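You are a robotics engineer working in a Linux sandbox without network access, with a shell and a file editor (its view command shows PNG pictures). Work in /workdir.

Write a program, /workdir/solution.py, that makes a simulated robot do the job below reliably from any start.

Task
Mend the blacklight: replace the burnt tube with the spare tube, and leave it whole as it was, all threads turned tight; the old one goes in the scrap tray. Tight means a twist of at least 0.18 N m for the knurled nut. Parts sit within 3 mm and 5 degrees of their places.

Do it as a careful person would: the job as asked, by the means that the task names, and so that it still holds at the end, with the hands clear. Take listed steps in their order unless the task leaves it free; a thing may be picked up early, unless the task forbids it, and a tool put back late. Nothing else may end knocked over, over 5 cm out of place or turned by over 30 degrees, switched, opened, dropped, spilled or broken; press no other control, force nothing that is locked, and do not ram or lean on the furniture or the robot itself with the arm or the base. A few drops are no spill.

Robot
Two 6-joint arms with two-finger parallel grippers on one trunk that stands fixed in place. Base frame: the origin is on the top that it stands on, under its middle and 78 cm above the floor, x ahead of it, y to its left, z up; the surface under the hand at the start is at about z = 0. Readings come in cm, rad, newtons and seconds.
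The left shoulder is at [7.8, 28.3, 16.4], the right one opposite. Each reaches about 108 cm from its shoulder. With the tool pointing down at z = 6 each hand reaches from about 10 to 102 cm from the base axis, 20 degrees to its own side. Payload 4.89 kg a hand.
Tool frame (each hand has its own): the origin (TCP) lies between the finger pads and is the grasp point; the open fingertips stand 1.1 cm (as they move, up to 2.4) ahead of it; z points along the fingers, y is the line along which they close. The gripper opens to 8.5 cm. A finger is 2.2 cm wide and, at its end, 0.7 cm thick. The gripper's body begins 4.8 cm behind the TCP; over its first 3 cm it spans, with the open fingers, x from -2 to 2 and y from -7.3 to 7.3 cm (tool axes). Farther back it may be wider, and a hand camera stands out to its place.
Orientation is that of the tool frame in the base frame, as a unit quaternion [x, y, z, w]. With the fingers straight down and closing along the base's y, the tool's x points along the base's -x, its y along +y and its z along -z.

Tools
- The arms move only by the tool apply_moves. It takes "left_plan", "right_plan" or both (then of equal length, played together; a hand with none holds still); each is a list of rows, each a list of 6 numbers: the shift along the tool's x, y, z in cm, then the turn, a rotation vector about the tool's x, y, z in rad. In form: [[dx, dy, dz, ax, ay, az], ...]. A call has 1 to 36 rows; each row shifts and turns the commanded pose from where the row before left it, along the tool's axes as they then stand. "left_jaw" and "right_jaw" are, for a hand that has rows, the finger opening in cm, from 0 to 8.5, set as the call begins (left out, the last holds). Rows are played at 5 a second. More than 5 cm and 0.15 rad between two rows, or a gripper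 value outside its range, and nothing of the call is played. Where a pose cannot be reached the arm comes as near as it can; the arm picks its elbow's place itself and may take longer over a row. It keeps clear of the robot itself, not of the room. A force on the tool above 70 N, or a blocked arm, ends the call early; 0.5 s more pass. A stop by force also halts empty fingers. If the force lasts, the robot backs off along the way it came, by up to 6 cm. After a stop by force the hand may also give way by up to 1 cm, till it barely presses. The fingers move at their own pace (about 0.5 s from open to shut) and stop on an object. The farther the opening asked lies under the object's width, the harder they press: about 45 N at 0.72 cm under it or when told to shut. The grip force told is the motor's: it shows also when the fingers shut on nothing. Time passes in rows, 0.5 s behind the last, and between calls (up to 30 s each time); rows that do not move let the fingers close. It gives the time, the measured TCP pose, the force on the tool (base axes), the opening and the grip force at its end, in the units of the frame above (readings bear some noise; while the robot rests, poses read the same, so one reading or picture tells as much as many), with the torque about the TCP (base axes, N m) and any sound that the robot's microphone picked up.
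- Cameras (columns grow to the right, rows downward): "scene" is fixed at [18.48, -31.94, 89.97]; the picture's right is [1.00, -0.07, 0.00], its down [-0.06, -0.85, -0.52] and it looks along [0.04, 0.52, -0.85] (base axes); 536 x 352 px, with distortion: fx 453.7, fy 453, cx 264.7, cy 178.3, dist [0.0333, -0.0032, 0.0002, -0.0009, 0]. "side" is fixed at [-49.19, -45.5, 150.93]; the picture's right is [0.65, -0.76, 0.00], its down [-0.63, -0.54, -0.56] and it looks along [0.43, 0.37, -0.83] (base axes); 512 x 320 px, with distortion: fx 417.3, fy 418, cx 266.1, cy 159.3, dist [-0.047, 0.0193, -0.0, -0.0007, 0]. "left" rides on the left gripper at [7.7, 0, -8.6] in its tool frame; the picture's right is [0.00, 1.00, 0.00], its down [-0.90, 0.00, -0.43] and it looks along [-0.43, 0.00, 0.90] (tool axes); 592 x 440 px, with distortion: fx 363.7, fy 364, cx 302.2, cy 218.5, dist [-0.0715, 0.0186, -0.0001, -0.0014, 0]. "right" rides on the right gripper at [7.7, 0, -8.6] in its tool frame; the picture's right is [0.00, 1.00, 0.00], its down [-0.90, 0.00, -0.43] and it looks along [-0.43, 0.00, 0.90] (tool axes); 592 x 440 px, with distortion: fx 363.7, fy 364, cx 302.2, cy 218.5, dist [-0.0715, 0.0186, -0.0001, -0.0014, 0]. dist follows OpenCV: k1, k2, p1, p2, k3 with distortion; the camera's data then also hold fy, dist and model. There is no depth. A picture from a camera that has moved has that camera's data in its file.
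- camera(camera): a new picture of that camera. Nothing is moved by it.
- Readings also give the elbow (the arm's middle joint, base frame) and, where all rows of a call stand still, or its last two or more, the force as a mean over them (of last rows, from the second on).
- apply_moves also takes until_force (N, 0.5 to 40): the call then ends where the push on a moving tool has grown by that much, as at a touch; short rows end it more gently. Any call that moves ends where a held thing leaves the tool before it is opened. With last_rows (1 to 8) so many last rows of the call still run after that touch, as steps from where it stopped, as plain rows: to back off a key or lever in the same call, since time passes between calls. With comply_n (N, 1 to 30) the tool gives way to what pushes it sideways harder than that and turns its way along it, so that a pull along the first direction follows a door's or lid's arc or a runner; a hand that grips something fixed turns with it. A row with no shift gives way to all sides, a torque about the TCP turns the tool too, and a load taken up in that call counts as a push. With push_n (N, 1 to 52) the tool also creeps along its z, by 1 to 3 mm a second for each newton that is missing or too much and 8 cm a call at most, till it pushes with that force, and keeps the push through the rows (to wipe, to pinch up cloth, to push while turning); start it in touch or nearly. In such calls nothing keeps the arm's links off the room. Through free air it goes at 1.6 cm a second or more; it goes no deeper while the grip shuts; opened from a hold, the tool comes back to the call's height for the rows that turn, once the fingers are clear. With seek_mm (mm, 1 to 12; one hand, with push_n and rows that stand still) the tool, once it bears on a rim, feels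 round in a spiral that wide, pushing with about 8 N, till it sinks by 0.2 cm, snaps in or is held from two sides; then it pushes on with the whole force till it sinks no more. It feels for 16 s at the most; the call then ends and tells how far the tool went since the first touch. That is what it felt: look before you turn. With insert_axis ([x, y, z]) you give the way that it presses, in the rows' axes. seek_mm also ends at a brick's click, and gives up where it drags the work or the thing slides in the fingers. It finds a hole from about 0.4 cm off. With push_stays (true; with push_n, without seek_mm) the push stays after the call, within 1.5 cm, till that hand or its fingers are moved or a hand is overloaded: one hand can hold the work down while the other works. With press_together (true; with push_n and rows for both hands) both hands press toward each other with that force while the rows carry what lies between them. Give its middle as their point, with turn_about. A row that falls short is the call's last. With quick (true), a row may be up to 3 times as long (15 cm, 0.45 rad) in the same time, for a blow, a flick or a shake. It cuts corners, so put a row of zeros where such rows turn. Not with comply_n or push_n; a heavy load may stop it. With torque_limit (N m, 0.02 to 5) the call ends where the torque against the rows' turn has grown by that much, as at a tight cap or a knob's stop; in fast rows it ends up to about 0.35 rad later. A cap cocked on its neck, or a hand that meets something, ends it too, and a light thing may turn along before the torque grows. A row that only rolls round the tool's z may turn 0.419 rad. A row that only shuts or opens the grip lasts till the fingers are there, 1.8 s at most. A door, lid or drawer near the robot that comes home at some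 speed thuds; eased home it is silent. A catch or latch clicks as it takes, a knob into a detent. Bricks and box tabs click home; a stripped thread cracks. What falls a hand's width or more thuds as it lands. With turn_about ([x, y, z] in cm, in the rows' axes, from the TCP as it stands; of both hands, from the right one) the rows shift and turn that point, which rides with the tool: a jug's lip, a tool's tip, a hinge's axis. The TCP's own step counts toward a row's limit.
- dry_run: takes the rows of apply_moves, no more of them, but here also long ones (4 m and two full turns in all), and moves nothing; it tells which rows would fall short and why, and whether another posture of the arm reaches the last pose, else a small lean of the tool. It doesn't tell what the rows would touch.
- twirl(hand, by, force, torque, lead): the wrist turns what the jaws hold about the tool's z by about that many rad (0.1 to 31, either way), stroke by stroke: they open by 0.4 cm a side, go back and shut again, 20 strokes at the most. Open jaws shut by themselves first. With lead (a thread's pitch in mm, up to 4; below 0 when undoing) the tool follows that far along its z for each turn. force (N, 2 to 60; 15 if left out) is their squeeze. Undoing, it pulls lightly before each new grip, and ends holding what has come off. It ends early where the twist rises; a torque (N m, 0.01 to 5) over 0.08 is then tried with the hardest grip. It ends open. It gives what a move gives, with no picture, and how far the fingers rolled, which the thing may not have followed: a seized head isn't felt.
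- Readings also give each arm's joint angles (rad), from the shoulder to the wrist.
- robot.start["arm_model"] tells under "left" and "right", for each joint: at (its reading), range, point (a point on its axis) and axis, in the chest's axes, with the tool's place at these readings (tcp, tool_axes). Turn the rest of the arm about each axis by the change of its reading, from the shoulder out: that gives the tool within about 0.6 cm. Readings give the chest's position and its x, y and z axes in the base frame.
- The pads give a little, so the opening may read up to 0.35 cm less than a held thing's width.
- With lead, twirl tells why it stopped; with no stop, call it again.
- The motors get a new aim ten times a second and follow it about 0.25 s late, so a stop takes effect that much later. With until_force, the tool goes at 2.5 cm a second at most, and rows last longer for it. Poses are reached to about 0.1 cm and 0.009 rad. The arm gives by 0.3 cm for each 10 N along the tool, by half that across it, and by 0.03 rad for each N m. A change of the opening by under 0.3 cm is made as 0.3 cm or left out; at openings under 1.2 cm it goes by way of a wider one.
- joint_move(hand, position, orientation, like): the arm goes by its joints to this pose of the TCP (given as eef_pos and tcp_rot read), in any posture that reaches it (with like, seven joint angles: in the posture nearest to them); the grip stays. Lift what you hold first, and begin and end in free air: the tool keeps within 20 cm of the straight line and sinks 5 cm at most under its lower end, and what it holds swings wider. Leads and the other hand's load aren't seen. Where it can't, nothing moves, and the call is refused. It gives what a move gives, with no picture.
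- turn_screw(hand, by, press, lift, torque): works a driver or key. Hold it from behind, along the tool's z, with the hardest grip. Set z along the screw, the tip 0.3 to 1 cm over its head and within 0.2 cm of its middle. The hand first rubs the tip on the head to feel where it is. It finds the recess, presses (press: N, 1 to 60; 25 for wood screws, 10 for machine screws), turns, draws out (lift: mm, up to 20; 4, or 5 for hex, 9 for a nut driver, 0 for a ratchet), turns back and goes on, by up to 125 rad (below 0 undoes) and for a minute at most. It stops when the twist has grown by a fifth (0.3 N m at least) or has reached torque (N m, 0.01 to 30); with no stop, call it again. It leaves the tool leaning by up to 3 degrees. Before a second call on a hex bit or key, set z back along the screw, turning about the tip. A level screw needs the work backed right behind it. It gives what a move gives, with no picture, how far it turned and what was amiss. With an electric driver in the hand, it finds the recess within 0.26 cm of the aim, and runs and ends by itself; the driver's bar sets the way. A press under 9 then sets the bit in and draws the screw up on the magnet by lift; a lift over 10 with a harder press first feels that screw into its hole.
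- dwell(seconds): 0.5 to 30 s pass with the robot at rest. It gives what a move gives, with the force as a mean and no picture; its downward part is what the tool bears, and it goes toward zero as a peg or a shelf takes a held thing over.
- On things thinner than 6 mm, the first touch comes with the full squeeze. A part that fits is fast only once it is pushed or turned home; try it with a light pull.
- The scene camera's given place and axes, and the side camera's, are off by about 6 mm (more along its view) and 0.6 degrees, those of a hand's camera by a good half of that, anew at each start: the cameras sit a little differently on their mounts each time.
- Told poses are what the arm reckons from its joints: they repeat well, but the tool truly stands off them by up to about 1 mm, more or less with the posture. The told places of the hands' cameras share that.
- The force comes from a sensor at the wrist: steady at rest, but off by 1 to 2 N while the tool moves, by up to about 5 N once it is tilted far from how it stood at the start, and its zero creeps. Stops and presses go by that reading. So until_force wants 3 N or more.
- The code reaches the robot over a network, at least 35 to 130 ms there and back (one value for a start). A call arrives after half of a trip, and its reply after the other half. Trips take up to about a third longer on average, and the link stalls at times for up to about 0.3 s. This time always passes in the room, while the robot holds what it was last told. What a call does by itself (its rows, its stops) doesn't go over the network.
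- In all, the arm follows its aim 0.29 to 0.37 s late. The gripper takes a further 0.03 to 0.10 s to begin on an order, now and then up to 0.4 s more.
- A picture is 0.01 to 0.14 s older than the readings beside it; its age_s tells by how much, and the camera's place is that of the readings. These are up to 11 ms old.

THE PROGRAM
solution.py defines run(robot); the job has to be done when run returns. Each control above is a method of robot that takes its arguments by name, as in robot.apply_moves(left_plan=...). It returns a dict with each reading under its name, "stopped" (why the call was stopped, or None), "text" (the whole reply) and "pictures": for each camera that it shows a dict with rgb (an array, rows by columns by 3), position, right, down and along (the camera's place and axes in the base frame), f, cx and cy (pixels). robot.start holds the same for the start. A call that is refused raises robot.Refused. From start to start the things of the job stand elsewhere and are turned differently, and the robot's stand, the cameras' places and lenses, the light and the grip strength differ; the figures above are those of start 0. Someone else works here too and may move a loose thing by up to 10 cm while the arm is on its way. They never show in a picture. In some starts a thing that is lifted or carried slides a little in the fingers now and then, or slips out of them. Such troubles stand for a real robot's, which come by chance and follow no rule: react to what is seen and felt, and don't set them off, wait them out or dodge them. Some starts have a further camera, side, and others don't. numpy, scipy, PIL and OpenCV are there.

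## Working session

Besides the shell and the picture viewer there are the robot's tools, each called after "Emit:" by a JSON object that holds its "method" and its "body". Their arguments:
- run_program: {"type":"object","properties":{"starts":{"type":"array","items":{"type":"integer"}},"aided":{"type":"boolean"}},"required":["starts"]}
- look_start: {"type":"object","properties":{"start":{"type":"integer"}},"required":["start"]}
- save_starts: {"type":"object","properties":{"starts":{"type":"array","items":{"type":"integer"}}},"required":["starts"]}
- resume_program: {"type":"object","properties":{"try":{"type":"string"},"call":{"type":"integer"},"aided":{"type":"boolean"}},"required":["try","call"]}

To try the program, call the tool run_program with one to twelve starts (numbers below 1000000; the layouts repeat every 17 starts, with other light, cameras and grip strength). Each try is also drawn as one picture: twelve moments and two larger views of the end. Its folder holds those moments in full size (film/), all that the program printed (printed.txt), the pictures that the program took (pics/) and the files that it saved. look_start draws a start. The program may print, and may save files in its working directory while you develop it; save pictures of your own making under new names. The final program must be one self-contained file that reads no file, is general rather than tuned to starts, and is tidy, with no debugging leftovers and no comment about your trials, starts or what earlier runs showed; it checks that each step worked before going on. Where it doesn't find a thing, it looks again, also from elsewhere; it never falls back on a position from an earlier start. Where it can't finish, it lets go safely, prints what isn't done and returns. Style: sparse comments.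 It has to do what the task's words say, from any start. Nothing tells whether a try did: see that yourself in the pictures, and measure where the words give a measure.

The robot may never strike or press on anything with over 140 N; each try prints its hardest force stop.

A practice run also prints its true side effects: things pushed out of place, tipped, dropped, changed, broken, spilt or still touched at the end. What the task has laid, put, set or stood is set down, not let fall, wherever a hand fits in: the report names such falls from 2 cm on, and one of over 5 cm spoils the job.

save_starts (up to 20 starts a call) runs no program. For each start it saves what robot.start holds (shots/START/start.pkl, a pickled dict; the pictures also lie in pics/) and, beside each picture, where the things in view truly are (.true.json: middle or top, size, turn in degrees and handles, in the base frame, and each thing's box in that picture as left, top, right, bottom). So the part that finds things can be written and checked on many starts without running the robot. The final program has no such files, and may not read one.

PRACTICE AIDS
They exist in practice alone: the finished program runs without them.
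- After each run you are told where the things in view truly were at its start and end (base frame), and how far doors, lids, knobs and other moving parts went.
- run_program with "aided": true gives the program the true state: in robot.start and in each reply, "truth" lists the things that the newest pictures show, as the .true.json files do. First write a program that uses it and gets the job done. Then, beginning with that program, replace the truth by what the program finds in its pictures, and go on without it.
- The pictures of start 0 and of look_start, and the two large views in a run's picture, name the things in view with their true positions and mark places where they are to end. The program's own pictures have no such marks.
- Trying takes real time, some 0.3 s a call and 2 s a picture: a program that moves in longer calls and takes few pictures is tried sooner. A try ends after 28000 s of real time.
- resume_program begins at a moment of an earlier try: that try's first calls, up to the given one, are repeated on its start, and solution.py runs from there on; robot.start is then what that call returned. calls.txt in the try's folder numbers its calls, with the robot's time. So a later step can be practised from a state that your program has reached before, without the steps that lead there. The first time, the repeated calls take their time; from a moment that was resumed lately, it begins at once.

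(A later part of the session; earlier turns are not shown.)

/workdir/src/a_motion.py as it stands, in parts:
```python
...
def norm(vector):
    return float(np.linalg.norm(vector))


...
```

```bash
cd /workdir; cat lg; for s in 0 2 4 5 6 7 8 9 10 13 15 16; do echo "== $s"; grep -E "HELD|MOVED|LOST|FOUND|off after|no calib|no survey|cannot|TROUBLE|tray lean" runs/010_start$s/printed.txt | python3 -c "
import sys,re
last=None
import numpy as np
for l in sys.stdin:
    l=l.strip()
    if l.startswith('HELD'):
        m=re.match(r'HELD (.*) (lifted|over|low) local=\[(.*)\] tilt=(\S+) dyaw=(\S+) o=(\S+) t=(\S+)',l)
        v=np.array([float(x) for x in m.group(3).split()])
        if m.group(2)=='lifted':
            last=v
            exp=2.5 if m.group(1) in('lamp bezel','filter pane','tube guard') else 0
            if abs(v[0]+exp)>0.2 or abs(v[1])>0.15 or float(m.group(4))>2: print('  ',l)
        else:
            if np.linalg.norm(v-last)>0.1 or float(m.group(4))>2: print('  SLID',l,'from',last)
            last=v
    else: print('  ',l[:150])
"; done
```

```text
#!/bin/bash
sed 's/ T=\[[^]]*\]//; s/ q7=[-0-9.]*//; s/ z=([^)]*)//; s/ \[[0-9., ]*\]$//; s/^move \[[^]]*\]/mv/; s/ yaw=[-0-9.]*//' "$@" | cut -c1-130
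== 0
   no survey [25. 45. 40.]
   off after 6
  SLID HELD knurled nut over local=[0.03 0.01 2.03] tilt=0 dyaw=47 o=2.52 t=87.5 from [0.02 0.01 1.93]
   off after 6
   tray lean 0
   right arm: cannot reach spare tube
   HELD spare tube lifted local=[-0.01 -0.01  1.99] tilt=5 dyaw=0 o=1.6 t=263.4
  SLID HELD spare tube over local=[-0.01  0.01  1.92] tilt=8 dyaw=-0 o=1.6 t=265.0 from [-0.01 -0.01  1.99]
   HELD spare tube lifted local=[0.14 0.03 2.18] tilt=73 dyaw=0 o=1.6 t=295.8
  SLID HELD spare tube over local=[0.13 0.05 2.22] tilt=55 dyaw=-0 o=1.6 t=299.2 from [0.14 0.03 2.18]
  SLID HELD spare tube low local=[0.06 0.04 2.22] tilt=55 dyaw=-0 o=1.6 t=300.6 from [0.13 0.05 2.22]
   HELD filter pane lifted local=[-2.17  0.16  9.89] tilt=0 dyaw=-2 o=4.73 t=346.7
   LOST filter pane
   FOUND filter pane [{'name': 'filter pane', 'centre': [27.3, 19.7, 1.3], 'size': [20.4, 5.0, 0.9], 'yaw': -92.0, 'tilt': 0, 'foot_top_z': [0.8, 1.7]}]
   MOVED filter pane [27.47 17.49  3.18] [27.3 19.7  1.3] -92.0 0
  SLID HELD knurled nut over local=[-0.04  0.06  1.88] tilt=0 dyaw=46 o=2.52 t=488.3 from [ 0.06 -0.03  1.92]
== 2
   no survey [25. 30. 40.]
   off after 6
   off after 6
  SLID HELD filter pane low local=[-2.53 -0.    2.05] tilt=0 dyaw=0 o=4.99 t=195.4 from [-2.45  0.08  1.99]
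   tray lean 0
   HELD spare tube lifted local=[-0.21  0.01  1.33] tilt=39 dyaw=-0 o=1.57 t=255.7
  SLID HELD spare tube over local=[-0.22 -0.03  1.33] tilt=36 dyaw=0 o=1.57 t=258.1 from [-0.21  0.01  1.33]
  SLID HELD spare tube low local=[-0.   -0.    1.35] tilt=26 dyaw=0 o=1.57 t=259.5 from [-0.22 -0.03  1.33]
  SLID HELD tube guard over local=[-2.1  -4.99  8.89] tilt=47 dyaw=0 o=5.28 t=298.1 from [-2.51 -0.01  1.86]
   LOST tube guard
   FOUND tube guard [{'name': 'tube guard', 'centre': [23.1, 4.9, 2.3], 'size': [20.4, 5.6, 0.8], 'yaw': -90.0, 'tilt': 47, 'foot_top_z': [0.0, 4.7]}]
   MOVED tube guard [18.07  2.81  3.17] [23.1  4.9  2.3] -90.0 47
   TROUBLE pick tube guard
== 4
   off after 6
  SLID HELD knurled nut low local=[-0.12 -0.03  1.95] tilt=0 dyaw=72 o=2.52 t=94.8 from [-0.02 -0.01  1.96]
   off after 6
  SLID HELD lamp bezel low local=[-2.55 -0.04  2.01] tilt=0 dyaw=0 o=4.4 t=180.1 from [-2.54 -0.02  2.11]
   tray lean 0.15
  SLID HELD burnt tube over local=[ 0.08 -0.02  1.9 ] tilt=9 dyaw=-0 o=1.56 t=241.4 from [0.03 0.03 1.97]
== 5
   no survey [25. 30. 40.]
   off after 6
  SLID HELD knurled nut over local=[ 0.08 -0.04  1.98] tilt=0 dyaw=49 o=2.56 t=88.8 from [-0.02  0.02  1.98]
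  SLID HELD knurled nut low local=[-0.02 -0.01  1.93] tilt=0 dyaw=49 o=2.56 t=90.5 from [ 0.08 -0.04  1.98]
   off after 6
  SLID HELD tube guard low local=[-2.48 -0.03  1.86] tilt=0 dyaw=0 o=5.6 t=210.1 from [-2.51 -0.12  1.92]
   tray lean 0.15
  SLID HELD burnt tube over local=[ 0.03 -0.06  1.82] tilt=9 dyaw=0 o=1.57 t=230.9 from [-0.02 -0.    1.86]
  SLID HELD spare tube over local=[ 0.03 -0.05  1.93] tilt=0 dyaw=-0 o=1.57 t=252.3 from [-0.07 -0.02  2.03]
  SLID HELD knurled nut over local=[-0.06  0.03  1.93] tilt=0 dyaw=47 o=2.52 t=332.3 from [ 0.02 -0.04  1.89]
== 6
   no survey [25. 40. 40.]
   off after 6
   off after 6
  SLID HELD tube guard over local=[-2.42  0.01  1.79] tilt=0 dyaw=0 o=5.61 t=216.3 from [-2.49 -0.04  1.85]
   tray lean 0
   right arm: cannot reach spare tube
  SLID HELD spare tube over local=[0.05 0.03 2.24] tilt=19 dyaw=0 o=1.61 t=276.8 from [-0.   -0.04  2.14]
   HELD spare tube lifted local=[-0.04  0.    1.95] tilt=18 dyaw=-0 o=1.55 t=305.9
  SLID HELD spare tube over local=[-0.01  0.01  1.94] tilt=18 dyaw=-0 o=1.55 t=307.3 from [-0.04  0.    1.95]
  SLID HELD spare tube low local=[0.01 0.04 1.93] tilt=19 dyaw=-0 o=1.55 t=308.8 from [-0.01  0.01  1.94]
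== 7
   off after 6
  SLID HELD knurled nut over local=[0.03 0.06 1.89] tilt=0 dyaw=47 o=2.52 t=99.3 from [-0.03 -0.05  1.91]
   off after 6
  SLID HELD lamp bezel over local=[-2.49  0.03  2.15] tilt=0 dyaw=0 o=4.39 t=183.8 from [-2.58  0.08  2.1 ]
  SLID HELD filter pane over local=[-2.52  0.04  2.18] tilt=2 dyaw=-0 o=5.01 t=202.3 from [-2.52  0.03  1.98]
  SLID HELD tube guard over local=[-2.12  0.43  9.14] tilt=0 dyaw=-0 o=5.24 t=221.1 from [-2.52  0.05  1.81]
   LOST tube guard
   FOUND tube guard [{'name': 'tube guard', 'centre': [22.1, -0.3, 2.1], 'size': [20.4, 5.6, 0.8], 'yaw': -90.0, 'tilt': 0, 'foot_top_z': [1.7, 2.5]}]
   MOVED tube guard [22.55 -2.48  3.22] [22.1 -0.3  2.1] -90.0 0
   tray lean 0.3
  SLID HELD burnt tube over local=[0.01 0.03 1.85] tilt=17 dyaw=-0 o=1.56 t=257.9 from [0.01 0.1  1.91]
  SLID HELD spare tube over local=[0.   0.08 1.89] tilt=0 dyaw=-0 o=1.56 t=279.6 from [ 0.01 -0.02  1.96]
  SLID HELD knurled nut over local=[-0.08 -0.    2.24] tilt=0 dyaw=45 o=2.52 t=369.0 from [-0.05  0.02  1.93]
  SLID HELD knurled nut over local=[0.01 0.01 2.1 ] tilt=0 dyaw=46 o=2.52 t=454.6 from [-0.01  0.03  1.93]
== 8
   no survey [25. 40. 40.]
   off after 6
   off after 6
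  SLID HELD knurled nut over local=[-0.03 -0.07  1.98] tilt=0 dyaw=47 o=2.52 t=154.1 from [-0.02  0.09  2.01]
  SLID HELD knurled nut low local=[-0.02  0.04  1.96] tilt=0 dyaw=47 o=2.52 t=155.7 from [-0.03 -0.07  1.98]
   LOST lamp bezel
   FOUND lamp bezel [{'name': 'lamp bezel', 'centre': [17.9, 15.0, 6.7], 'size': [20.4, 4.4, 0.8], 'yaw': -90.0, 'tilt': 0, 'foot_top_z': [6.3, 7.1]}]
   MOVED lamp bezel [18.01 12.47  3.23] [17.9 15.   6.7] -90.0 0
  SLID HELD lamp bezel over local=[-2.58 -0.    2.37] tilt=3 dyaw=0 o=4.4 t=184.6 from [-2.56 -0.    2.15]
  SLID HELD lamp bezel low local=[-2.53  0.01  2.4 ] tilt=3 dyaw=0 o=4.4 t=186.2 from [-2.58 -0.    2.37]
   tray lean 0
   right arm: cannot reach spare tube
   TROUBLE cannot reach spare tube
== 9
   no survey [25. 30. 40.]
   off after 6
  SLID HELD knurled nut over local=[-0.07  0.04  1.96] tilt=0 dyaw=47 o=2.52 t=90.6 from [-0.03 -0.05  2.02]
  SLID HELD knurled nut low local=[-0.05 -0.02  2.05] tilt=0 dyaw=47 o=2.52 t=92.2 from [-0.07  0.04  1.96]
   off after 6
  SLID HELD knurled nut over local=[-0.1   0.05  1.96] tilt=0 dyaw=47 o=2.52 t=155.0 from [-0.07 -0.08  1.95]
  SLID HELD tube guard over local=[-2.43  0.08  1.87] tilt=0 dyaw=0 o=5.6 t=210.9 from [-2.51  0.01  1.81]
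   tray lean 0.15
  SLID HELD burnt tube over local=[ 0.02 -0.05  1.8 ] tilt=9 dyaw=0 o=1.56 t=246.6 from [-0.    0.    1.94]
   right arm: cannot reach spare tube
   TROUBLE cannot reach spare tube
== 10
   no survey [25. 40. 40.]
   off after 6
  SLID HELD knurled nut low local=[ 0.08 -0.03  2.03] tilt=0 dyaw=47 o=2.52 t=97.1 from [0.03 0.06 2.02]
   off after 6
  SLID HELD filter pane over local=[-2.41  0.04  2.04] tilt=0 dyaw=-0 o=5.0 t=202.1 from [-2.51 -0.03  2.03]
  SLID HELD tube guard low local=[-2.48 -0.08  1.83] tilt=0 dyaw=0 o=5.6 t=223.8 from [-2.47  0.02  1.85]
   tray lean 0
  SLID HELD spare tube low local=[-0.05  0.01  1.97] tilt=0 dyaw=-0 o=1.6 t=271.8 from [-0.01 -0.05  1.9 ]
  SLID HELD lamp bezel over local=[-2.46 -0.05  2.04] tilt=0 dyaw=-0 o=4.39 t=334.2 from [-2.55 -0.05  1.99]
  SLID HELD knurled nut over local=[0.04 0.02 1.82] tilt=0 dyaw=46 o=2.52 t=357.8 from [-0.   -0.04  1.91]
  SLID HELD knurled nut low local=[-0.04  0.06  1.87] tilt=0 dyaw=46 o=2.52 t=359.4 from [0.04 0.02 1.82]
== 13
   off after 6
   off after 6
  SLID HELD knurled nut over local=[ 0.04 -0.02  2.4 ] tilt=1 dyaw=45 o=2.52 t=154.6 from [-0.05  0.06  1.99]
  SLID HELD knurled nut low local=[-0.02 -0.01  2.59] tilt=1 dyaw=45 o=2.52 t=156.1 from [ 0.04 -0.02  2.4 ]
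   LOST lamp bezel
   FOUND lamp bezel [{'name': 'lamp bezel', 'centre': [18.0, -10.1, 6.7], 'size': [20.4, 4.4, 0.8], 'yaw': -90.0, 'tilt': 0, 'foot_top_z': [6.3, 7.1]}]
   MOVED lamp bezel [ 18.   -12.6    3.18] [ 18.  -10.1   6.7] -90.0 0
  SLID HELD lamp bezel over local=[-2.42 -0.12  2.06] tilt=0 dyaw=0 o=4.41 t=183.1 from [-2.46 -0.02  2.05]
  SLID HELD lamp bezel low local=[-2.48 -0.03  2.09] tilt=0 dyaw=0 o=4.41 t=184.6 from [-2.42 -0.12  2.06]
   tray lean 0.3
  SLID HELD burnt tube over local=[-0.04 -0.04  1.93] tilt=17 dyaw=0 o=1.55 t=251.3 from [-0.02  0.01  1.92]
   HELD spare tube lifted local=[-0.05 -0.05  1.96] tilt=3 dyaw=-0 o=1.55 t=269.2
  SLID HELD spare tube over local=[ 0.19 -0.11  1.92] tilt=1 dyaw=0 o=1.55 t=271.9 from [-0.05 -0.05  1.96]
  SLID HELD tube guard over local=[-2.54 -0.12  1.95] tilt=0 dyaw=0 o=5.61 t=290.9 from [-2.48 -0.03  1.92]
   MOVED lamp bezel [ 27.5 -10.    0.4] [27.9 -2.2  0.4] -89.0 0
  SLID HELD lamp bezel low local=[-2.53 -0.13  1.96] tilt=0 dyaw=0 o=4.41 t=330.8 from [-2.54 -0.07  2.06]
   HELD knurled nut lifted local=[-0.03 -0.08  1.75] tilt=9 dyaw=-45 o=2.52 t=350.5
  SLID HELD knurled nut over local=[-0.02  0.11  1.79] tilt=0 dyaw=-44 o=2.52 t=357.0 from [-0.03 -0.08  1.75]
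== 15
   off after 6
   off after 6
  SLID HELD knurled nut over local=[-0.02  0.05  2.03] tilt=0 dyaw=47 o=2.52 t=160.0 from [ 0.01 -0.01  1.95]
  SLID HELD lamp bezel over local=[-2.54  0.05  2.13] tilt=0 dyaw=0 o=4.39 t=179.1 from [-2.46  0.01  2.08]
  SLID HELD lamp bezel low local=[-2.5   0.    2.05] tilt=0 dyaw=0 o=4.39 t=180.7 from [-2.54  0.05  2.13]
   tray lean 0.3
  SLID HELD burnt tube over local=[ 0.08 -0.02  1.93] tilt=17 dyaw=0 o=1.55 t=243.8 from [ 0.09 -0.02  1.93]
   HELD spare tube lifted local=[ 0.   -0.05  2.03] tilt=48 dyaw=0 o=1.58 t=262.6
  SLID HELD spare tube over local=[0.   0.01 2.01] tilt=48 dyaw=0 o=1.58 t=264.7 from [ 0.   -0.05  2.03]
  SLID HELD spare tube low local=[-0.05  0.01  2.03] tilt=48 dyaw=0 o=1.58 t=266.1 from [0.   0.01 2.01]
   HELD filter pane lifted local=[-2.03  0.67  9.88] tilt=0 dyaw=2 o=4.61 t=303.9
   LOST filter pane
   FOUND filter pane [{'name': 'filter pane', 'centre': [26.8, -10.5, 1.3], 'size': [20.4, 5.0, 0.9], 'yaw': -88.0, 'tilt': 0, 'foot_top_z': [0.8, 1.7]}]
   MOVED filter pane [ 27.48 -12.5    3.19] [ 26.8 -10.5   1.3] -88.0 0
  SLID HELD filter pane over local=[-2.55  0.04  2.01] tilt=0 dyaw=0 o=5.0 t=317.4 from [-2.53 -0.07  1.91]
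  SLID HELD filter pane low local=[-2.47 -0.05  1.93] tilt=0 dyaw=0 o=5.0 t=318.9 from [-2.55  0.04  2.01]
   HELD knurled nut lifted local=[-0.04 -0.    1.75] tilt=9 dyaw=-43 o=2.52 t=358.9
  SLID HELD knurled nut low local=[0.03 0.03 1.72] tilt=0 dyaw=-44 o=2.52 t=367.0 from [-0.06 -0.03  1.71]
  SLID HELD knurled nut over local=[0.01 0.04 1.93] tilt=0 dyaw=77 o=2.52 t=447.4 from [ 0.04 -0.02  1.85]
== 16
   off after 6
   off after 6
   tray lean 0.3
  SLID HELD burnt tube over local=[-0.01  0.03  1.78] tilt=17 dyaw=0 o=1.56 t=248.2 from [-0.01 -0.03  1.87]
  SLID HELD filter pane low local=[-2.51  0.03  1.96] tilt=0 dyaw=-0 o=5.0 t=312.3 from [-2.54 -0.01  1.87]
  SLID HELD knurled nut low local=[-0.09  0.06  1.91] tilt=0 dyaw=46 o=2.52 t=438.7 from [-0.05 -0.05  1.89]
```

```bash
cd /workdir; grep -n -A40 "down burnt" runs/010_start2/printed.txt | cut -c1-200 | head -70; echo; grep -E "weigh|^pop|^push" runs/010_start{4,5,10}/printed.txt | cut -c1-170 | head -60
```

```text
55:down burnt t=240.8 p=[ 26.04 -22.99   3.1 ] e=[-0.03 -0.01 -0.  ] F=[-0.1 -1.   1.7] Tz=-0.02 o=1.57 g=17.4 stopped in row 4 (right hand): the force on the tool changed by as much as was asked; the
56-   PLACED burnt tube (array([ 26. , -23. ,   1.2]), np.float64(-1.5707963267948966), 0)
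57-grip spare tube t=254.3 p=[16.39 29.78  2.73] e=[-0.01 -0.01  0.02] F=[ 0.29 -0.48  0.41] Tz=0.0 o=1.57 g=17.8 
58-   HELD spare tube lifted local=[-0.21  0.01  1.33] tilt=39 dyaw=-0 o=1.57 t=255.7
59-   HELD spare tube over local=[-0.22 -0.03  1.33] tilt=36 dyaw=0 o=1.57 t=258.1
60-   HELD spare tube low local=[-0.   -0.    1.35] tilt=26 dyaw=0 o=1.57 t=259.5
61-down spare tube t=262.3 p=[17.98  4.63  6.03] e=[0. 0. 0.] F=[ 1.4 -0.8 -0.2] Tz=0.02 o=1.57 g=17.0 stopped in row 5 (right hand): the force on the tool changed by as much as was asked; the command
62-push t=263.6 p=[17.99  4.61  6.05] e=[ 0.01 -0.02  0.07] F=[ 1.39 -0.63 -0.34] Tz=0.02 o=1.57 g=17.0 
63-push t=264.9 p=[17.98  4.62  5.95] e=[-0.   -0.    0.03] F=[ 1.17 -1.04 -0.11] Tz=0.0 o=1.57 g=17.4 
64-push t=266.3 p=[17.97  4.6   5.84] e=[-0.01 -0.02 -0.01] F=[ 1.06 -0.75 -0.08] Tz=0.0 o=1.57 g=17.1 
65-push t=267.6 p=[17.97  4.6   5.85] e=[-0.01 -0.02  0.06] F=[ 1.05 -0.67 -0.08] Tz=0.0 o=1.57 g=17.6 
66-push t=268.9 p=[17.97  4.58  5.74] e=[-0.01 -0.03  0.02] F=[ 0.72 -0.66  0.45] Tz=0.01 o=1.57 g=16.8 
67-push t=270.3 p=[17.97  4.57  5.72] e=[-0.01 -0.04  0.07] F=[ 0.73 -1.82  2.54] Tz=0.01 o=1.57 g=16.8 
68-push t=271.6 p=[17.97  4.56  5.71] e=[-0.01 -0.05  0.13] F=[ 0.84 -1.69  3.1 ] Tz=0.02 o=1.57 g=17.1 
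69-push t=272.9 p=[17.98  4.58  5.68] e=[ 0.   -0.03  0.17] F=[ 0.51 -3.27  5.06] Tz=0.02 o=1.57 g=17.5 
70-push t=274.3 p=[17.98  4.57  5.65] e=[ 0.   -0.04  0.21] F=[ 0.45 -3.29  5.14] Tz=0.02 o=1.57 g=16.9 
71-push t=275.6 p=[18.    4.51  5.5 ] e=[ 0.02 -0.1   0.13] F=[ 0.46 -3.86  5.11] Tz=0.02 o=1.57 g=17.4 
72-push t=276.9 p=[18.    4.51  5.49] e=[ 0.02 -0.1   0.19] F=[ 0.45 -3.84  5.03] Tz=0.03 o=1.57 g=17.2 
73-push t=278.2 p=[18.01  4.52  5.41] e=[ 0.03 -0.09  0.18] F=[ 0.25 -6.41  5.99] Tz=0.03 o=1.57 g=17.0 
74-push t=279.6 p=[17.98  4.49  5.3 ] e=[ 0.   -0.12  0.14] F=[ 0.85 -6.51  5.67] Tz=-0.04 o=1.57 g=16.9 
75-push t=280.9 p=[18.    4.49  5.29] e=[ 0.02 -0.12  0.2 ] F=[-0.25 -5.72  6.9 ] Tz=0.01 o=1.57 g=17.7 
76-   PLACED spare tube (array([18. ,  4.1,  4.1]), np.float64(1.5707963267948966), 11)
77-grip tube guard t=295.3 p=[27.6   2.5   3.94] e=[-0.  0. -0.] F=[ 0.95 -0.52  2.61] Tz=-0.02 o=5.6 g=17.6 
78-   HELD tube guard lifted local=[-2.51 -0.01  1.86] tilt=0 dyaw=-0 o=5.6 t=296.7
79-   HELD tube guard over local=[-2.1  -4.99  8.89] tilt=47 dyaw=0 o=5.28 t=298.1
80-   LOST tube guard
81-   FOUND tube guard [{'name': 'tube guard', 'centre': [23.1, 4.9, 2.3], 'size': [20.4, 5.6, 0.8], 'yaw': -90.0, 'tilt': 47, 'foot_top_z': [0.0, 4.7]}]
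82-   MOVED tube guard [18.07  2.81  3.17] [23.1  4.9  2.3] -90.0 47
83-grip tube guard t=308.1 p=[23.11  2.36  4.12] e=[ 0.01 -0.03 -0.02] F=[0.03 0.41 0.33] Tz=0.0 o=5.28 g=0.0 
84-grip tube guard t=316.6 p=[23.07  2.38  4.16] e=[-0.02 -0.01  0.01] F=[ 0.94 -0.67  0.92] Tz=0.01 o=5.36 g=0.1 
85-grip tube guard t=325.1 p=[23.08  2.4   4.14] e=[-0.01 -0.   -0.01] F=[ 1.35 -0.63  0.1 ] Tz=-0.02 o=5.36 g=0.0 
86-grip tube guard t=333.7 p=[23.1   2.37  4.17] e=[ 0.   -0.02  0.02] F=[ 0.61 -0.5   0.8 ] Tz=0.01 o=5.36 g=0.1 
87-TROUBLE pick tube guard

runs/010_start4/printed.txt:weigh t=40.9 p=[17.95 -8.98  9.9 ] e=[-0.04  0.04 -0.35] F=[  0.03   2.92 -11.17] Tz=-0.03 o=2.6 g=16.9 
runs/010_start4/printed.txt:pop t=233.6 p=[17.94  0.02  5.15] e=[ 0.03  0.01 -0.02] F=[-0.6   0.5   0.59] Tz=0.0 o=1.56 g=17.8 
runs/010_start4/printed.txt:pop t=234.9 p=[17.94  0.02  5.15] e=[ 0.03  0.01 -0.08] F=[-0.3   0.86 -2.45] Tz=0.0 o=1.56 g=17.1 
runs/010_start4/printed.txt:pop t=236.2 p=[17.94  0.02  5.15] e=[ 0.03  0.01 -0.14] F=[-0.55  0.54 -2.79] Tz=0.0 o=1.56 g=17.8 
runs/010_start4/printed.txt:pop t=237.6 p=[17.94  0.04  5.34] e=[ 0.02  0.02 -0.01] F=[-0.74  0.07 -0.3 ] Tz=0.0 o=1.56 g=16.9 heard: pop
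runs/010_start5/printed.txt:weigh t=36.4 p=[12.96 -3.96  9.86] e=[-0.04  0.03 -0.4 ] F=[  0.53   3.61 -11.82] Tz=-0.01 o=2.52 g=20.0 
runs/010_start5/printed.txt:pop t=226.2 p=[13.    5.01  5.33] e=[-0.    0.01  0.13] F=[ 0.54  0.07 -0.01] Tz=0.01 o=1.57 g=20.2 heard: pop
runs/010_start10/printed.txt:weigh t=40.6 p=[12.98  6.    9.99] e=[-0.02  0.   -0.28] F=[  0.61   2.39 -10.85] Tz=-0.1 o=2.56 g=17.9 
runs/010_start10/printed.txt:pop t=240.7 p=[12.99 14.98  5.15] e=[-0.01 -0.01 -0.02] F=[0.06 0.36 0.82] Tz=0.01 o=1.57 g=17.1 
runs/010_start10/printed.txt:pop t=242.1 p=[12.99 14.98  5.15] e=[-0.01 -0.01 -0.06] F=[ 0.3   0.81 -2.01] Tz=0.01 o=1.57 g=16.6 
runs/010_start10/printed.txt:pop t=243.5 p=[12.99 14.98  5.15] e=[-0.01 -0.01 -0.1 ] F=[ 0.23  0.39 -2.43] Tz=0.02 o=1.57 g=17.3 
runs/010_start10/printed.txt:pop t=245.0 p=[13.   14.97  5.32] e=[ 0.   -0.01  0.01] F=[-0.14  0.9  -0.07] Tz=0.01 o=1.57 g=17.1 heard: pop
```

```bash
cd /workdir; for s in 4 5 10; do echo == $s; grep -E "^(seated|in|tight) " runs/010_start$s/printed.txt | sed 's/ p=\[[^]]*\]//; s/lamp=\[[^]]*\]//' | cut -c1-190 | head -36; done
```

```text
== 4
seated nut=[17.9  9.   8.4],94,0 ,-90 q7=-2.899 t=347.0 e=[0.02 0.01 0.05] F=[-0.58 -0.05  0.7 ] Tz=0.01 o=2.52 g=17.7 
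in nut=[17.9  9.   8.3],122,0 ,-90 q7=2.899 t=351.1 e=[-0.    0.    0.08] F=[-1.3  0.   3.5] Tz=0.04 o=2.52 g=18.4 
in nut=[17.9  9.   8.2],150,0 ,-90 q7=2.897 t=360.0 e=[-0.01 -0.   -0.04] F=[-0.1  0.3  0. ] Tz=0.03 o=2.52 g=18.8 
in nut=[17.9  9.   8.1],179,0 ,-90 q7=2.901 t=369.7 e=[ 0.02  0.01 -0.02] F=[-0.3  0.6  0.4] Tz=0.02 o=2.52 g=17.0 
in nut=[17.9  9.   8.1],-151,0 ,-90 q7=2.904 t=378.1 e=[ 0.02  0.03 -0.05] F=[-0.5  0.   3.1] Tz=0.02 o=2.52 g=16.8 
in nut=[17.9  9.   8. ],-121,0 ,-90 q7=2.897 t=387.0 e=[ 0.    0.03 -0.06] F=[-0.5  0.  -0.1] Tz=-0.01 o=2.52 g=17.0 
in nut=[17.9  9.   7.9],-17,0 ,-90 q7=1.613 t=395.8 e=[ 0.01  0.03 -0.08] F=[-1.4 -0.6  1.2] Tz=-0.19 o=2.52 g=17.7 stopped in row 14 (right hand): the torque grew by the amount asked; the c
tight nut=[17.9  9.   7.9],-18,0 ,-90 q7=-0.368 t=400.6 e=[ 0.   -0.   -0.06] F=[-0.66  0.35  0.55] Tz=0.15 o=2.56 g=17.9 
tight nut=[17.9  9.   7.9],-20,0 ,-90 q7=-0.321 t=401.9 e=[ 0.   -0.   -0.05] F=[-0.48  0.34  0.17] Tz=0.21 o=2.56 g=18.1 
tight nut=[17.9  9.   7.9],-20,0 ,-90 q7=-0.271 t=403.3 e=[ 0.   -0.   -0.04] F=[-1.01  0.    0.3 ] Tz=0.15 o=2.56 g=18.4 
tight nut=[17.9  9.   7.9],-21,0 ,-90 q7=-0.223 t=404.6 e=[ 0.   -0.   -0.03] F=[-0.82 -0.2   0.54] Tz=0.12 o=2.6 g=18.7 
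tight nut=[17.9  9.   7.9],-21,0 ,-90 q7=-0.175 t=405.9 e=[ 0.   -0.01 -0.03] F=[-0.6   0.29  0.43] Tz=0.11 o=2.6 g=18.9 
tight nut=[17.9  9.   7.9],-21,0 ,-90 q7=-0.122 t=407.2 e=[-0.01 -0.01 -0.03] F=[-1.12 -0.31  0.31] Tz=0.03 o=2.6 g=19.3 
tight nut=[17.9  9.   7.9],-21,0 ,-90 q7=-0.07 t=408.6 e=[-0.01 -0.01 -0.02] F=[-0.59 -0.08  0.38] Tz=0.12 o=2.6 g=19.0 
tight nut=[17.9  9.   7.9],-21,0 ,-90 q7=-0.019 t=409.9 e=[-0.01 -0.02 -0.02] F=[-1.14  0.05  0.2 ] Tz=0.02 o=2.56 g=19.0 
tight nut=[17.9  9.   7.9],-21,0 ,-90 q7=0.035 t=411.2 e=[ 0.01  0.02 -0.01] F=[-0.57 -0.1   0.09] Tz=0.08 o=2.56 g=18.1 
seated nut=[17.9 -9.   8.4],107,0 ,-90 q7=-2.899 t=433.7 e=[0.02 0.01 0.05] F=[-0.82  0.21  0.23] Tz=0.0 o=2.52 g=17.8 
in nut=[17.9 -9.   8.3],135,0 ,-90 q7=2.897 t=437.5 e=[0.03 0.01 0.03] F=[-1.  -0.5  3.2] Tz=0.04 o=2.52 g=17.7 
in nut=[17.9 -9.   8.2],165,0 ,-90 q7=2.897 t=445.5 e=[ 0.01  0.03 -0.01] F=[-0.9 -0.3  3.4] Tz=0.01 o=2.52 g=17.4 
in nut=[17.9 -9.   8.2],-166,0 ,-90 q7=2.899 t=453.6 e=[ 0.03  0.04 -0.04] F=[-0.7  3.9  3. ] Tz=0.03 o=2.52 g=17.0 
in nut=[17.9 -9.   8.1],-136,0 ,-90 q7=2.902 t=462.3 e=[ 0.02  0.03 -0.08] F=[-0.7  3.8  2.4] Tz=0.03 o=2.52 g=16.9 
in nut=[17.9 -9.   8. ],-107,0 ,-90 q7=2.904 t=470.8 e=[-0.01  0.02 -0.11] F=[-0.7 -0.4  3.8] Tz=0.03 o=2.52 g=17.7 
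in nut=[17.9 -9.   7.9],6,0 ,-90 q7=1.998 t=478.6 e=[-0.03  0.02 -0.15] F=[-1.3  0.5  0.3] Tz=0.0 o=2.52 g=17.1 stopped in row 15 (right hand): the torque grew by the amount asked; the comma
tight nut=[17.9 -9.   7.9],5,0 ,-90 q7=0.003 t=483.4 e=[-0.03 -0.   -0.08] F=[-0.46  0.38  0.76] Tz=0.12 o=2.52 g=16.9 
tight nut=[17.9 -9.   7.9],2,0 ,-90 q7=0.049 t=484.7 e=[-0.03 -0.   -0.08] F=[-3.3   0.58  1.03] Tz=0.12 o=2.52 g=16.9 
tight nut=[17.9 -9.   7.9],-1,0 ,-90 q7=0.101 t=486.1 e=[-0.03  0.01 -0.07] F=[-0.38  0.28  0.45] Tz=0.15 o=2.52 g=17.5 
tight nut=[17.9 -9.   7.9],-3,0 ,-90 q7=0.148 t=487.4 e=[-0.02  0.01 -0.06] F=[-1.55  0.52  1.05] Tz=0.17 o=2.52 g=17.3 
tight nut=[17.9 -9.   7.9],-6,0 ,-90 q7=0.199 t=488.7 e=[-0.02  0.01 -0.06] F=[-4.02  0.74  0.97] Tz=0.04 o=2.52 g=17.0 
tight nut=[17.9 -9.   7.9],-9,0 ,-90 q7=0.246 t=490.0 e=[-0.01  0.01 -0.06] F=[-2.86  0.5   0.92] Tz=0.15 o=2.52 g=16.5 
tight nut=[17.9 -9.   7.9],-11,0 ,-90 q7=0.297 t=491.4 e=[-0.02  0.01 -0.06] F=[-3.36  0.37  0.93] Tz=0.28 o=2.52 g=16.6 
tight nut=[17.9 -9.   7.9],-13,0 ,-90 q7=0.34 t=492.7 e=[-0.02  0.   -0.06] F=[-0.56  0.41  0.37] Tz=0.26 o=2.52 g=17.5 
tight nut=[17.9 -9.   7.9],-15,0 ,-90 q7=0.389 t=494.0 e=[ 0.01  0.01 -0.06] F=[-2.97  0.69  0.9 ] Tz=0.14 o=2.56 g=17.2 
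== 5
seated nut=[13.  14.   8.4],102,0 ,-90 q7=-2.897 t=336.5 e=[ 0.01 -0.02  0.05] F=[0.77 0.03 0.13] Tz=0.01 o=2.52 g=19.8 
in nut=[13.  14.   8.3],130,0 ,-90 q7=2.902 t=340.7 e=[-0.04 -0.01  0.04] F=[ 0.2 -1.7  2.6] Tz=0.01 o=2.52 g=20.5 
in nut=[13.  14.   8.2],157,0 ,-90 q7=2.899 t=350.3 e=[-0.06  0.03 -0.04] F=[-2.6 -0.8  0.1] Tz=0.04 o=2.52 g=20.1 
in nut=[13.  14.   8.1],-174,0 ,-90 q7=2.897 t=359.3 e=[-0.03  0.03 -0.05] F=[-2.2 -0.8 -0.4] Tz=0.01 o=2.52 g=19.8 
in nut=[13.  14.   8.1],-145,0 ,-90 q7=2.894 t=368.1 e=[-0.02  0.01 -0.09] F=[-2.1 -0.7 -0.3] Tz=0.03 o=2.52 g=19.7 
in nut=[13. 14.  8.],-114,0 ,-90 q7=2.896 t=376.6 e=[-0.04 -0.06 -0.1 ] F=[-2.4 -1.9 -0.1] Tz=0.01 o=2.52 g=19.5 
in nut=[13.  14.   7.9],7,0 ,-90 q7=1.368 t=385.4 e=[-0.08 -0.08 -0.11] F=[ 1.  -0.1 -0.6] Tz=-0.09 o=2.52 g=19.8 stopped in row 12 (right hand): the torque grew by the amount asked; the com
tight nut=[13.  14.   7.9],4,0 ,-90 q7=1.412 t=386.7 e=[-0.06 -0.06 -0.08] F=[ 0.73 -0.16  0.19] Tz=0.06 o=2.52 g=20.3 
tight nut=[13.  14.   7.9],1,0 ,-90 q7=1.461 t=388.0 e=[-0.05 -0.05 -0.08] F=[ 0.39 -0.34  0.37] Tz=0.06 o=2.52 g=19.5 
tight nut=[13.  14.   7.9],-2,0 ,-90 q7=1.511 t=389.3 e=[-0.04 -0.04 -0.06] F=[ 0.64 -0.25  0.26] Tz=0.05 o=2.52 g=19.7 
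tight nut=[13.  14.   7.9],-4,0 ,-90 q7=1.559 t=390.6 e=[-0.03 -0.02 -0.05] F=[ 0.45 -0.11  0.08] Tz=0.14 o=2.52 g=19.5 
tight nut=[13.  14.   7.9],-7,0 ,-90 q7=1.611 t=391.9 e=[-0.03 -0.02 -0.03] F=[ 0.78 -0.33  0.29] Tz=0.1 o=2.52 g=19.3 
tight nut=[13.  14.   7.9],-10,0 ,-90 q7=1.66 t=393.2 e=[-0.02 -0.02 -0.02] F=[ 0.37 -0.21  0.24] Tz=0.17 o=2.52 g=19.6 
tight nut=[13.  14.   7.9],-12,0 ,-90 q7=1.71 t=394.6 e=[-0.02 -0.01 -0.03] F=[ 0.69 -0.03  0.02] Tz=0.19 o=2.52 g=19.5 
tight nut=[13.  14.   7.9],-15,0 ,-90 q7=1.758 t=395.9 e=[-0.01 -0.01 -0.02] F=[ 0.73 -0.2   0.23] Tz=0.21 o=2.52 g=18.3 
tight nut=[13.  14.   7.9],-17,0 ,-90 q7=1.803 t=397.2 e=[-0.01 -0.   -0.02] F=[ 0.52 -0.07 -0.1 ] Tz=0.23 o=2.52 g=19.6 
seated nut=[13.  -4.   8.4],92,0 ,-90 q7=-2.897 t=420.3 e=[ 0.01 -0.01  0.05] F=[0.72 0.16 0.03] Tz=0.01 o=2.52 g=18.9 
in nut=[13.  -4.   8.3],120,0 ,-90 q7=2.901 t=424.0 e=[-0.    0.    0.06] F=[-0.1 -0.8  3.3] Tz=0.02 o=2.52 g=19.6 
in nut=[13.  -4.   8.2],148,0 ,-90 q7=2.902 t=432.0 e=[-0.   -0.01 -0.02] F=[-0.2 -1.1  2.4] Tz=0.01 o=2.52 g=20.4 
in nut=[13.  -4.   8.1],176,0 ,-90 q7=2.899 t=440.1 e=[-0.   -0.03 -0.03] F=[ 0.7 -0.4 -0.5] Tz=0.01 o=2.52 g=19.8 
in nut=[13.  -4.   8.1],-155,0 ,-90 q7=2.894 t=447.9 e=[ 0.02 -0.02 -0.05] F=[ 0.9 -0.3 -0.3] Tz=0.03 o=2.52 g=19.4 
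in nut=[13. -4.  8.],-126,0 ,-90 q7=2.901 t=456.0 e=[-0.01 -0.02 -0.06] F=[-0.1 -0.8  1. ] Tz=0.02 o=2.56 g=19.9 
in nut=[13.  -4.   7.9],-18,0 ,-90 q7=1.602 t=463.6 e=[-0.   -0.03 -0.07] F=[ 0.1 -1.1  2.9] Tz=-0.17 o=2.52 g=18.7 stopped in row 13 (right hand): the torque grew by the amount asked; the c
tight nut=[13.  -4.   7.9],-21,0 ,-90 q7=-0.361 t=468.8 e=[-0.01 -0.02 -0.02] F=[ 0.59 -0.65 -0.04] Tz=0.02 o=2.56 g=19.8 
tight nut=[13.  -4.   7.9],-23,0 ,-90 q7=-0.312 t=470.1 e=[-0.01 -0.02 -0.02] F=[ 0.42 -0.26  0.08] Tz=0.24 o=2.56 g=20.1 
tight nut=[13.  -4.   7.9],-26,0 ,-90 q7=-0.265 t=471.4 e=[-0.01 -0.01 -0.02] F=[ 0.71 -0.23  0.2 ] Tz=0.24 o=2.56 g=20.2 
tight nut=[13.  -4.   7.9],-26,0 ,-90 q7=-0.213 t=472.7 e=[-0.01 -0.01 -0.01] F=[ 1.06 -0.04  0.16] Tz=0.24 o=2.56 g=20.9 
tight nut=[13.  -4.   7.9],-26,0 ,-90 q7=-0.164 t=474.0 e=[-0.01 -0.01 -0.02] F=[ 0.76 -0.08 -0.13] Tz=0.15 o=2.56 g=21.2 
tight nut=[13.  -4.   7.9],-26,0 ,-90 q7=-0.112 t=475.4 e=[-0.01 -0.01 -0.02] F=[ 0.38 -0.71 -0.51] Tz=0.18 o=2.59 g=21.4 
tight nut=[13.  -4.   7.9],-27,0 ,-90 q7=-0.058 t=476.6 e=[-0.01 -0.   -0.01] F=[ 0.63 -0.44 -0.18] Tz=0.03 o=2.59 g=21.5 
tight nut=[13.  -4.   7.9],-27,0 ,-90 q7=-0.009 t=478.0 e=[-0.01 -0.   -0.01] F=[-0.01 -0.38 -0.38] Tz=0.16 o=2.59 g=21.4 
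tight nut=[13.  -4.   7.9],-27,0 ,-90 q7=0.044 t=479.3 e=[-0.01 -0.   -0.01] F=[ 0.4  -0.14 -0.08] Tz=-0.01 o=2.56 g=21.0 
== 10
seated nut=[12.9 24.   8.4],103,0 ,-90 q7=-2.897 t=362.5 e=[ 0.   -0.02  0.05] F=[0.05 0.95 0.28] Tz=-0.01 o=2.52 g=17.2 
in nut=[13.  24.   8.3],132,0 ,-90 q7=2.897 t=367.5 e=[-0.02  0.    0.05] F=[-0.5  0.2  2.9] Tz=0.04 o=2.52 g=17.8 
in nut=[13.  24.   8.2],159,0 ,-90 q7=2.897 t=377.5 e=[-0.01 -0.03 -0.05] F=[-0.1  0.7 -0.2] Tz=0.03 o=2.52 g=17.3 
in nut=[13.  24.   8.1],-171,0 ,-90 q7=2.894 t=386.1 e=[-0.01 -0.01 -0.03] F=[0.3 0.4 0.6] Tz=0.03 o=2.52 g=16.6 
in nut=[13.  24.   8.1],-142,0 ,-90 q7=2.897 t=394.8 e=[ 0.   -0.01 -0.07] F=[0.2 1.4 0.1] Tz=0.01 o=2.52 g=16.8 
in nut=[13. 24.  8.],-113,0 ,-90 q7=2.902 t=403.7 e=[ 0.01  0.01 -0.08] F=[ 0.4 -0.3  3. ] Tz=0.02 o=2.52 g=17.9 
in nut=[13.  24.   7.9],2,0 ,-90 q7=1.489 t=411.6 e=[ 0.02 -0.01 -0.07] F=[-0.1  1.5 -0.5] Tz=-0.08 o=2.48 g=18.2 stopped in row 14 (right hand): the torque grew by the amount asked; the com
tight nut=[13.  24.   7.9],1,0 ,-90 q7=1.504 t=413.0 e=[ 0.01 -0.01 -0.06] F=[0.36 0.86 0.36] Tz=0.11 o=2.48 g=17.8 
tight nut=[13.  24.   7.9],-1,0 ,-90 q7=1.55 t=414.4 e=[ 0.01 -0.01 -0.05] F=[0.25 0.66 0.2 ] Tz=0.1 o=2.52 g=17.6 
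tight nut=[13.  24.   7.9],-4,0 ,-90 q7=1.599 t=415.9 e=[ 0.   -0.   -0.04] F=[0.18 0.64 0.28] Tz=0.11 o=2.52 g=17.4 
tight nut=[13.  24.   7.9],-6,0 ,-90 q7=1.648 t=417.2 e=[ 0.   -0.   -0.03] F=[0.08 0.78 0.34] Tz=0.17 o=2.52 g=17.9 
tight nut=[13.  24.   7.9],-9,0 ,-90 q7=1.696 t=418.7 e=[ 0.   -0.   -0.02] F=[0.5  1.05 0.05] Tz=0.2 o=2.52 g=17.8 
tight nut=[13.  24.   7.9],-11,0 ,-90 q7=1.747 t=420.1 e=[-0.01 -0.   -0.02] F=[0.46 1.67 0.38] Tz=0.23 o=2.52 g=18.1 
tight nut=[13.  24.   7.9],-13,0 ,-90 q7=1.796 t=421.6 e=[-0.01  0.01 -0.02] F=[0.41 1.26 0.09] Tz=0.2 o=2.52 g=17.8 
tight nut=[13.  24.   7.9],-14,0 ,-90 q7=1.848 t=423.0 e=[-0.01  0.01 -0.01] F=[-0.26  1.33  0.73] Tz=0.16 o=2.56 g=18.2 
tight nut=[13.  24.   7.9],-17,0 ,-90 q7=1.899 t=424.4 e=[-0.01  0.01 -0.01] F=[-0.11  0.71  0.4 ] Tz=0.13 o=2.56 g=18.2 
seated nut=[13.   6.   8.4],98,0 ,-90 q7=-2.897 t=449.6 e=[0.01 0.01 0.05] F=[0.29 1.37 0.66] Tz=0.03 o=2.52 g=17.9 
in nut=[13.   6.   8.3],125,0 ,-90 q7=2.901 t=453.6 e=[0.   0.02 0.02] F=[ 0.2 -0.3  4.1] Tz=0.01 o=2.52 g=18.0 
in nut=[13.   6.   8.2],153,0 ,-90 q7=2.899 t=461.8 e=[-0.   -0.   -0.03] F=[-0.4  0.   2.9] Tz=0.03 o=2.52 g=17.6 
in nut=[13.   6.   8.1],-178,0 ,-90 q7=2.896 t=470.1 e=[-0.    0.02 -0.07] F=[0.6 0.5 0.4] Tz=0.03 o=2.52 g=16.8 
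in nut=[13.   6.   8.1],-149,0 ,-90 q7=2.902 t=478.7 e=[-0.01  0.03 -0.08] F=[-2.2  2.1  0.7] Tz=0.05 o=2.52 g=17.4 
in nut=[13.  6.  8.],-118,0 ,-90 q7=2.896 t=487.7 e=[-0.02 -0.01 -0.09] F=[0.  0.7 0.5] Tz=0.0 o=2.52 g=18.3 
in nut=[13.   6.   7.9],-21,0 ,-90 q7=1.991 t=495.7 e=[ 0.03 -0.05 -0.16] F=[0.1 1.  1. ] Tz=-0.08 o=2.59 g=22.7 stopped in row 15 (right hand): the torque grew by the amount asked; the comm
tight nut=[13.   6.   7.9],-21,0 ,-90 q7=-0.045 t=500.9 e=[-0.06 -0.08 -0.06] F=[-2.73  0.22 -0.11] Tz=0.06 o=2.59 g=17.9 
tight nut=[13.   6.   7.9],-21,0 ,-90 q7=0.003 t=502.4 e=[-0.04 -0.05 -0.07] F=[-4.    1.18  0.22] Tz=0.1 o=2.59 g=17.5 
tight nut=[13.   6.   7.9],-21,0 ,-90 q7=0.052 t=503.8 e=[-0.06 -0.09 -0.07] F=[-3.12  1.52 -0.19] Tz=0.07 o=2.56 g=16.4 
tight nut=[13.   6.   7.9],-21,0 ,-90 q7=0.105 t=505.9 e=[-0.04 -0.04 -0.07] F=[-3.92  0.14  0.19] Tz=-0.05 o=2.56 g=18.0 
tight nut=[13.   6.   7.9],-21,0 ,-90 q7=0.155 t=507.4 e=[-0.05 -0.06 -0.08] F=[-3.88  1.16  0.48] Tz=0.06 o=2.52 g=17.3 
tight nut=[13.   6.   7.9],-21,0 ,-90 q7=0.195 t=508.8 e=[-0.03 -0.02 -0.07] F=[-3.97  1.61  0.36] Tz=0.15 o=2.52 g=17.1 
tight nut=[13.   6.   7.9],-21,0 ,-90 q7=0.25 t=510.2 e=[-0.05 -0.04 -0.08] F=[-3.93  0.62  0.38] Tz=0.22 o=2.52 g=18.2 
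tight nut=[13.   6.   7.9],-23,0 ,-90 q7=0.295 t=511.6 e=[-0.05 -0.05 -0.08] F=[-3.18  2.7   0.21] Tz=0.24 o=2.52 g=17.4 
tight nut=[13.   6.   7.9],-23,0 ,-90 q7=0.353 t=513.0 e=[-0.02 -0.   -0.09] F=[-3.64  1.28  0.45] Tz=0.18 o=2.56 g=17.9 
```

```bash
cd /workdir; ls runs/010_start4 runs/010_start4/film; ls runs/010_start4/pics | wc -l; grep -E "^(undo|pull|off)" runs/010_start4/printed.txt | cut -c1-200; python3 -c "
import pickle
m=pickle.load(open('runs/010_start4/meta.pkl','rb'))
for i,e in enumerate(m):
    print(i,e['tag'],[ (t['centre'],t['yaw']) for t in e['truth'] if t['name']=='knurled nut'] if i<20 else '')
print(m[0]['pic'])
print(m[0]['truth'])
"
```

```text
runs/010_start4:
calls.txt
film
film.png
meta.pkl
pics
printed.txt
solution.py

runs/010_start4/film:
00_0s.png
01_26s.png
02_54s.png
03_84s.png
04_109s.png
05_144s.png
06_171s.png
07_214s.png
08_268s.png
09_334s.png
10_421s.png
11_499s.png
202
undo t=45.8 p=[17.96 -8.99  9.88] e=[-0.03  0.02  0.03] F=[-0.8 -0.3  1.5] Tz=-0.03 o=2.6 g=17.0 
pull t=78.9 p=[17.95 -8.99 10.45] e=[-0.03  0.    0.  ] F=[-1.   0.   0.6] Tz=0.0 o=2.56 g=18.0 stopped in row 2 (right hand): the force on the tool changed by as much as was asked; the commanded pose
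off t=89.4 p=[17.98 -9.   11.19] e=[ 0.   -0.01  0.06] F=[-0.1 -0.2 -0.5] Tz=0.0 o=2.56 g=17.4 
undo t=109.1 p=[17.99  8.99  9.91] e=[-0.01 -0.01  0.06] F=[-0.4  1.3 -3.1] Tz=-0.02 o=2.52 g=18.1 
pull t=144.8 p=[17.98  9.03 10.53] e=[-0.01  0.02  0.  ] F=[-0.5 -0.6 -0.6] Tz=0.0 o=2.52 g=17.2 stopped in row 3 (right hand): the force on the tool changed by as much as was asked; the commanded pos
off t=155.2 p=[17.99  9.03 11.32] e=[-0.    0.01  0.09] F=[-0.6 -0.1 -0.6] Tz=-0.02 o=2.52 g=16.8 
0 survey [([18.0, 9.0, 7.9], -90.0), ([18.0, -9.0, 7.9], -90.0)]
1 survey [([18.0, 9.0, 7.9], -90.0), ([18.0, -9.0, 7.9], -90.0)]
2 survey [([18.0, 9.0, 7.9], -90.0), ([18.0, -9.0, 7.9], -90.0)]
3 spot [([18.0, 9.0, 7.9], -90.0), ([18.0, -9.0, 7.9], -90.0)]
4 calib [([18.0, 9.0, 7.9], -90.0), ([18.0, -9.0, 7.9], -90.0)]
5 calib [([18.0, 9.0, 7.9], -90.0), ([18.0, -9.0, 7.9], -90.0)]
6 calib [([18.0, 9.0, 7.9], -90.0), ([18.0, -9.0, 7.9], -90.0)]
7 calib [([18.0, 9.0, 7.9], -90.0), ([18.0, -9.0, 7.9], -90.0)]
8 calib [([18.0, 9.0, 7.9], -90.0), ([18.0, -9.0, 7.9], -90.0)]
9 calib [([18.0, 9.0, 7.9], -90.0), ([18.0, -9.0, 7.9], -90.0)]
10 hover nut on lamp [([18.0, 9.0, 7.9], -90.0), ([18.0, -9.0, 7.9], -90.0)]
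11 near nut on lamp [([18.0, 9.0, 7.9], -90.0), ([18.0, -9.0, 7.9], -90.0)]
12 undoing [([18.0, 9.0, 7.9], -90.0), ([18.0, -9.0, 8.0], -120.0)]
13 lifted held knurled nut [([18.0, 9.0, 7.9], -90.0), ([17.9, -9.0, 9.6], 102.0)]
14 over held knurled nut [([18.0, 9.0, 7.9], -90.0), ([27.0, -15.1, 9.6], -18.0)]
15 low held knurled nut [([18.0, 9.0, 7.9], -90.0), ([27.0, -14.9, 1.8], -18.0)]
16 left knurled nut [([18.0, 9.0, 7.9], -90.0), ([27.0, -15.0, 0.8], -18.0)]
17 hover nut on lamp [([18.0, 9.0, 7.9], -90.0), ([27.0, -15.0, 0.8], -18.0)]
18 near nut on lamp [([18.0, 9.0, 7.9], -90.0), ([27.0, -15.0, 0.8], -18.0)]
19 undoing [([18.0, 9.0, 8.0], -118.0), ([27.0, -15.0, 0.8], -18.0)]
20 lifted held knurled nut 
21 over held knurled nut 
22 low held knurled nut 
23 left knurled nut 
24 lamp lamp bezel 
25 hover lamp bezel 
26 near lamp bezel 
27 lifted held lamp bezel 
28 over held lamp bezel 
29 low held lamp bezel 
30 left lamp bezel 
31 lamp filter pane 
32 hover filter pane 
33 near filter pane 
34 lifted held filter pane 
35 over held filter pane 
36 low held filter pane 
37 left filter pane 
38 lamp tube guard 
39 hover tube guard 
40 near tube guard 
41 lifted held tube guard 
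42 over held tube guard 
43 low held tube guard 
44 left tube guard 
45 lamp open 
46 hover burnt 
47 near burnt 
48 lifted held burnt tube 
49 over held burnt tube 
50 left burnt tube 
51 search spare 
52 hover spare tube 
53 near spare tube 
54 lifted held spare tube 
55 over held spare tube 
56 low held spare tube 
57 left spare tube 
58 lamp new 
59 pile tube guard 
60 hover tube guard 
61 near tube guard 
62 lifted held tube guard 
63 over held tube guard 
64 low held tube guard 
65 left tube guard 
66 pile filter pane 
67 hover filter pane 
68 near filter pane 
69 lifted held filter pane 
70 over held filter pane 
71 low held filter pane 
72 left filter pane 
73 pile lamp bezel 
74 hover lamp bezel 
75 near lamp bezel 
76 lifted held lamp bezel 
77 over held lamp bezel 
78 low held lamp bezel 
79 left lamp bezel 
80 lamp nuts 
81 search nut 
82 hover knurled nut 
83 near knurled nut 
84 lifted held knurled nut 
85 over held knurled nut 
86 low held knurled nut 
87 left knurled nut 
88 lamp nuts 
89 search nut 
90 hover knurled nut 
91 near knurled nut 
92 lifted held knurled nut 
93 over held knurled nut 
94 low held knurled nut 
95 left knurled nut 
96 end 
{'position': array([32.71, -0.11, 50.68]), 'right': array([ 0.0021, -1.    ,  0.0018]), 'down': array([-0.9031, -0.0011,  0.4294]), 'along': array([-0.4294, -0.0026, -0.9031]), 'f': 363.7, 'cx': 302.2, 'cy': 218.5, 'fy': 364.0, 'dist': array([-0.0715,  0.0186, -0.0001, -0.0014,  0.    ]), 'model': 'radial', 'age_s': 0.037}
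[{'name': 'tube guard', 'centre': [18.0, 0.0, 5.0], 'size': [20.4, 5.6, 0.8], 'yaw': -90.0, 'tilt': 0, 'foot_top_z': [4.6, 5.4]}, {'name': 'filter pane', 'centre': [18.0, 0.0, 5.8], 'size': [20.4, 5.0, 0.9], 'yaw': -90.0, 'tilt': 0, 'foot_top_z': [5.4, 6.3]}, {'name': 'lamp bezel', 'centre': [18.0, 0.0, 6.7], 'size': [20.4, 4.4, 0.8], 'yaw': -90.0, 'tilt': 0, 'foot_top_z': [6.3, 7.1]}, {'name': 'spare tube', 'centre': [13.2, 21.4, 0.8], 'size': [14.6, 1.6, 1.6], 'yaw': -125.0, 'tilt': 0, 'foot_top_z': [0.0, 1.6]}, {'name': 'knurled nut', 'centre': [18.0, 9.0, 7.9], 'size': [2.6, 2.6, 1.6], 'yaw': -90.0, 'tilt': 0, 'foot_top_z': [7.1, 8.7]}, {'name': 'knurled nut', 'centre': [18.0, -9.0, 7.9], 'size': [2.6, 2.6, 1.6], 'yaw': -90.0, 'tilt': 0, 'foot_top_z': [7.1, 8.7]}, {'name': 'scrap', 'top': [25.0, -29.0, 0.4], 'size': [20.2, 9.2], 'yaw': -90.0}, {'name': 'leaflet', 'centre': [42.1, 9.7, 13.3], 'size': [42.0, 19.3, 26.5], 'yaw': -94.0, 'tilt': 0, 'foot_top_z': [0.0, 26.5]}, {'name': 'blacklight housing', 'centre': [18.0, 0.0, 3.9], 'size': [23.6, 9.6, 7.7], 'yaw': -90.0, 'tilt': 0, 'foot_top_z': [0.0, 7.7]}]
```

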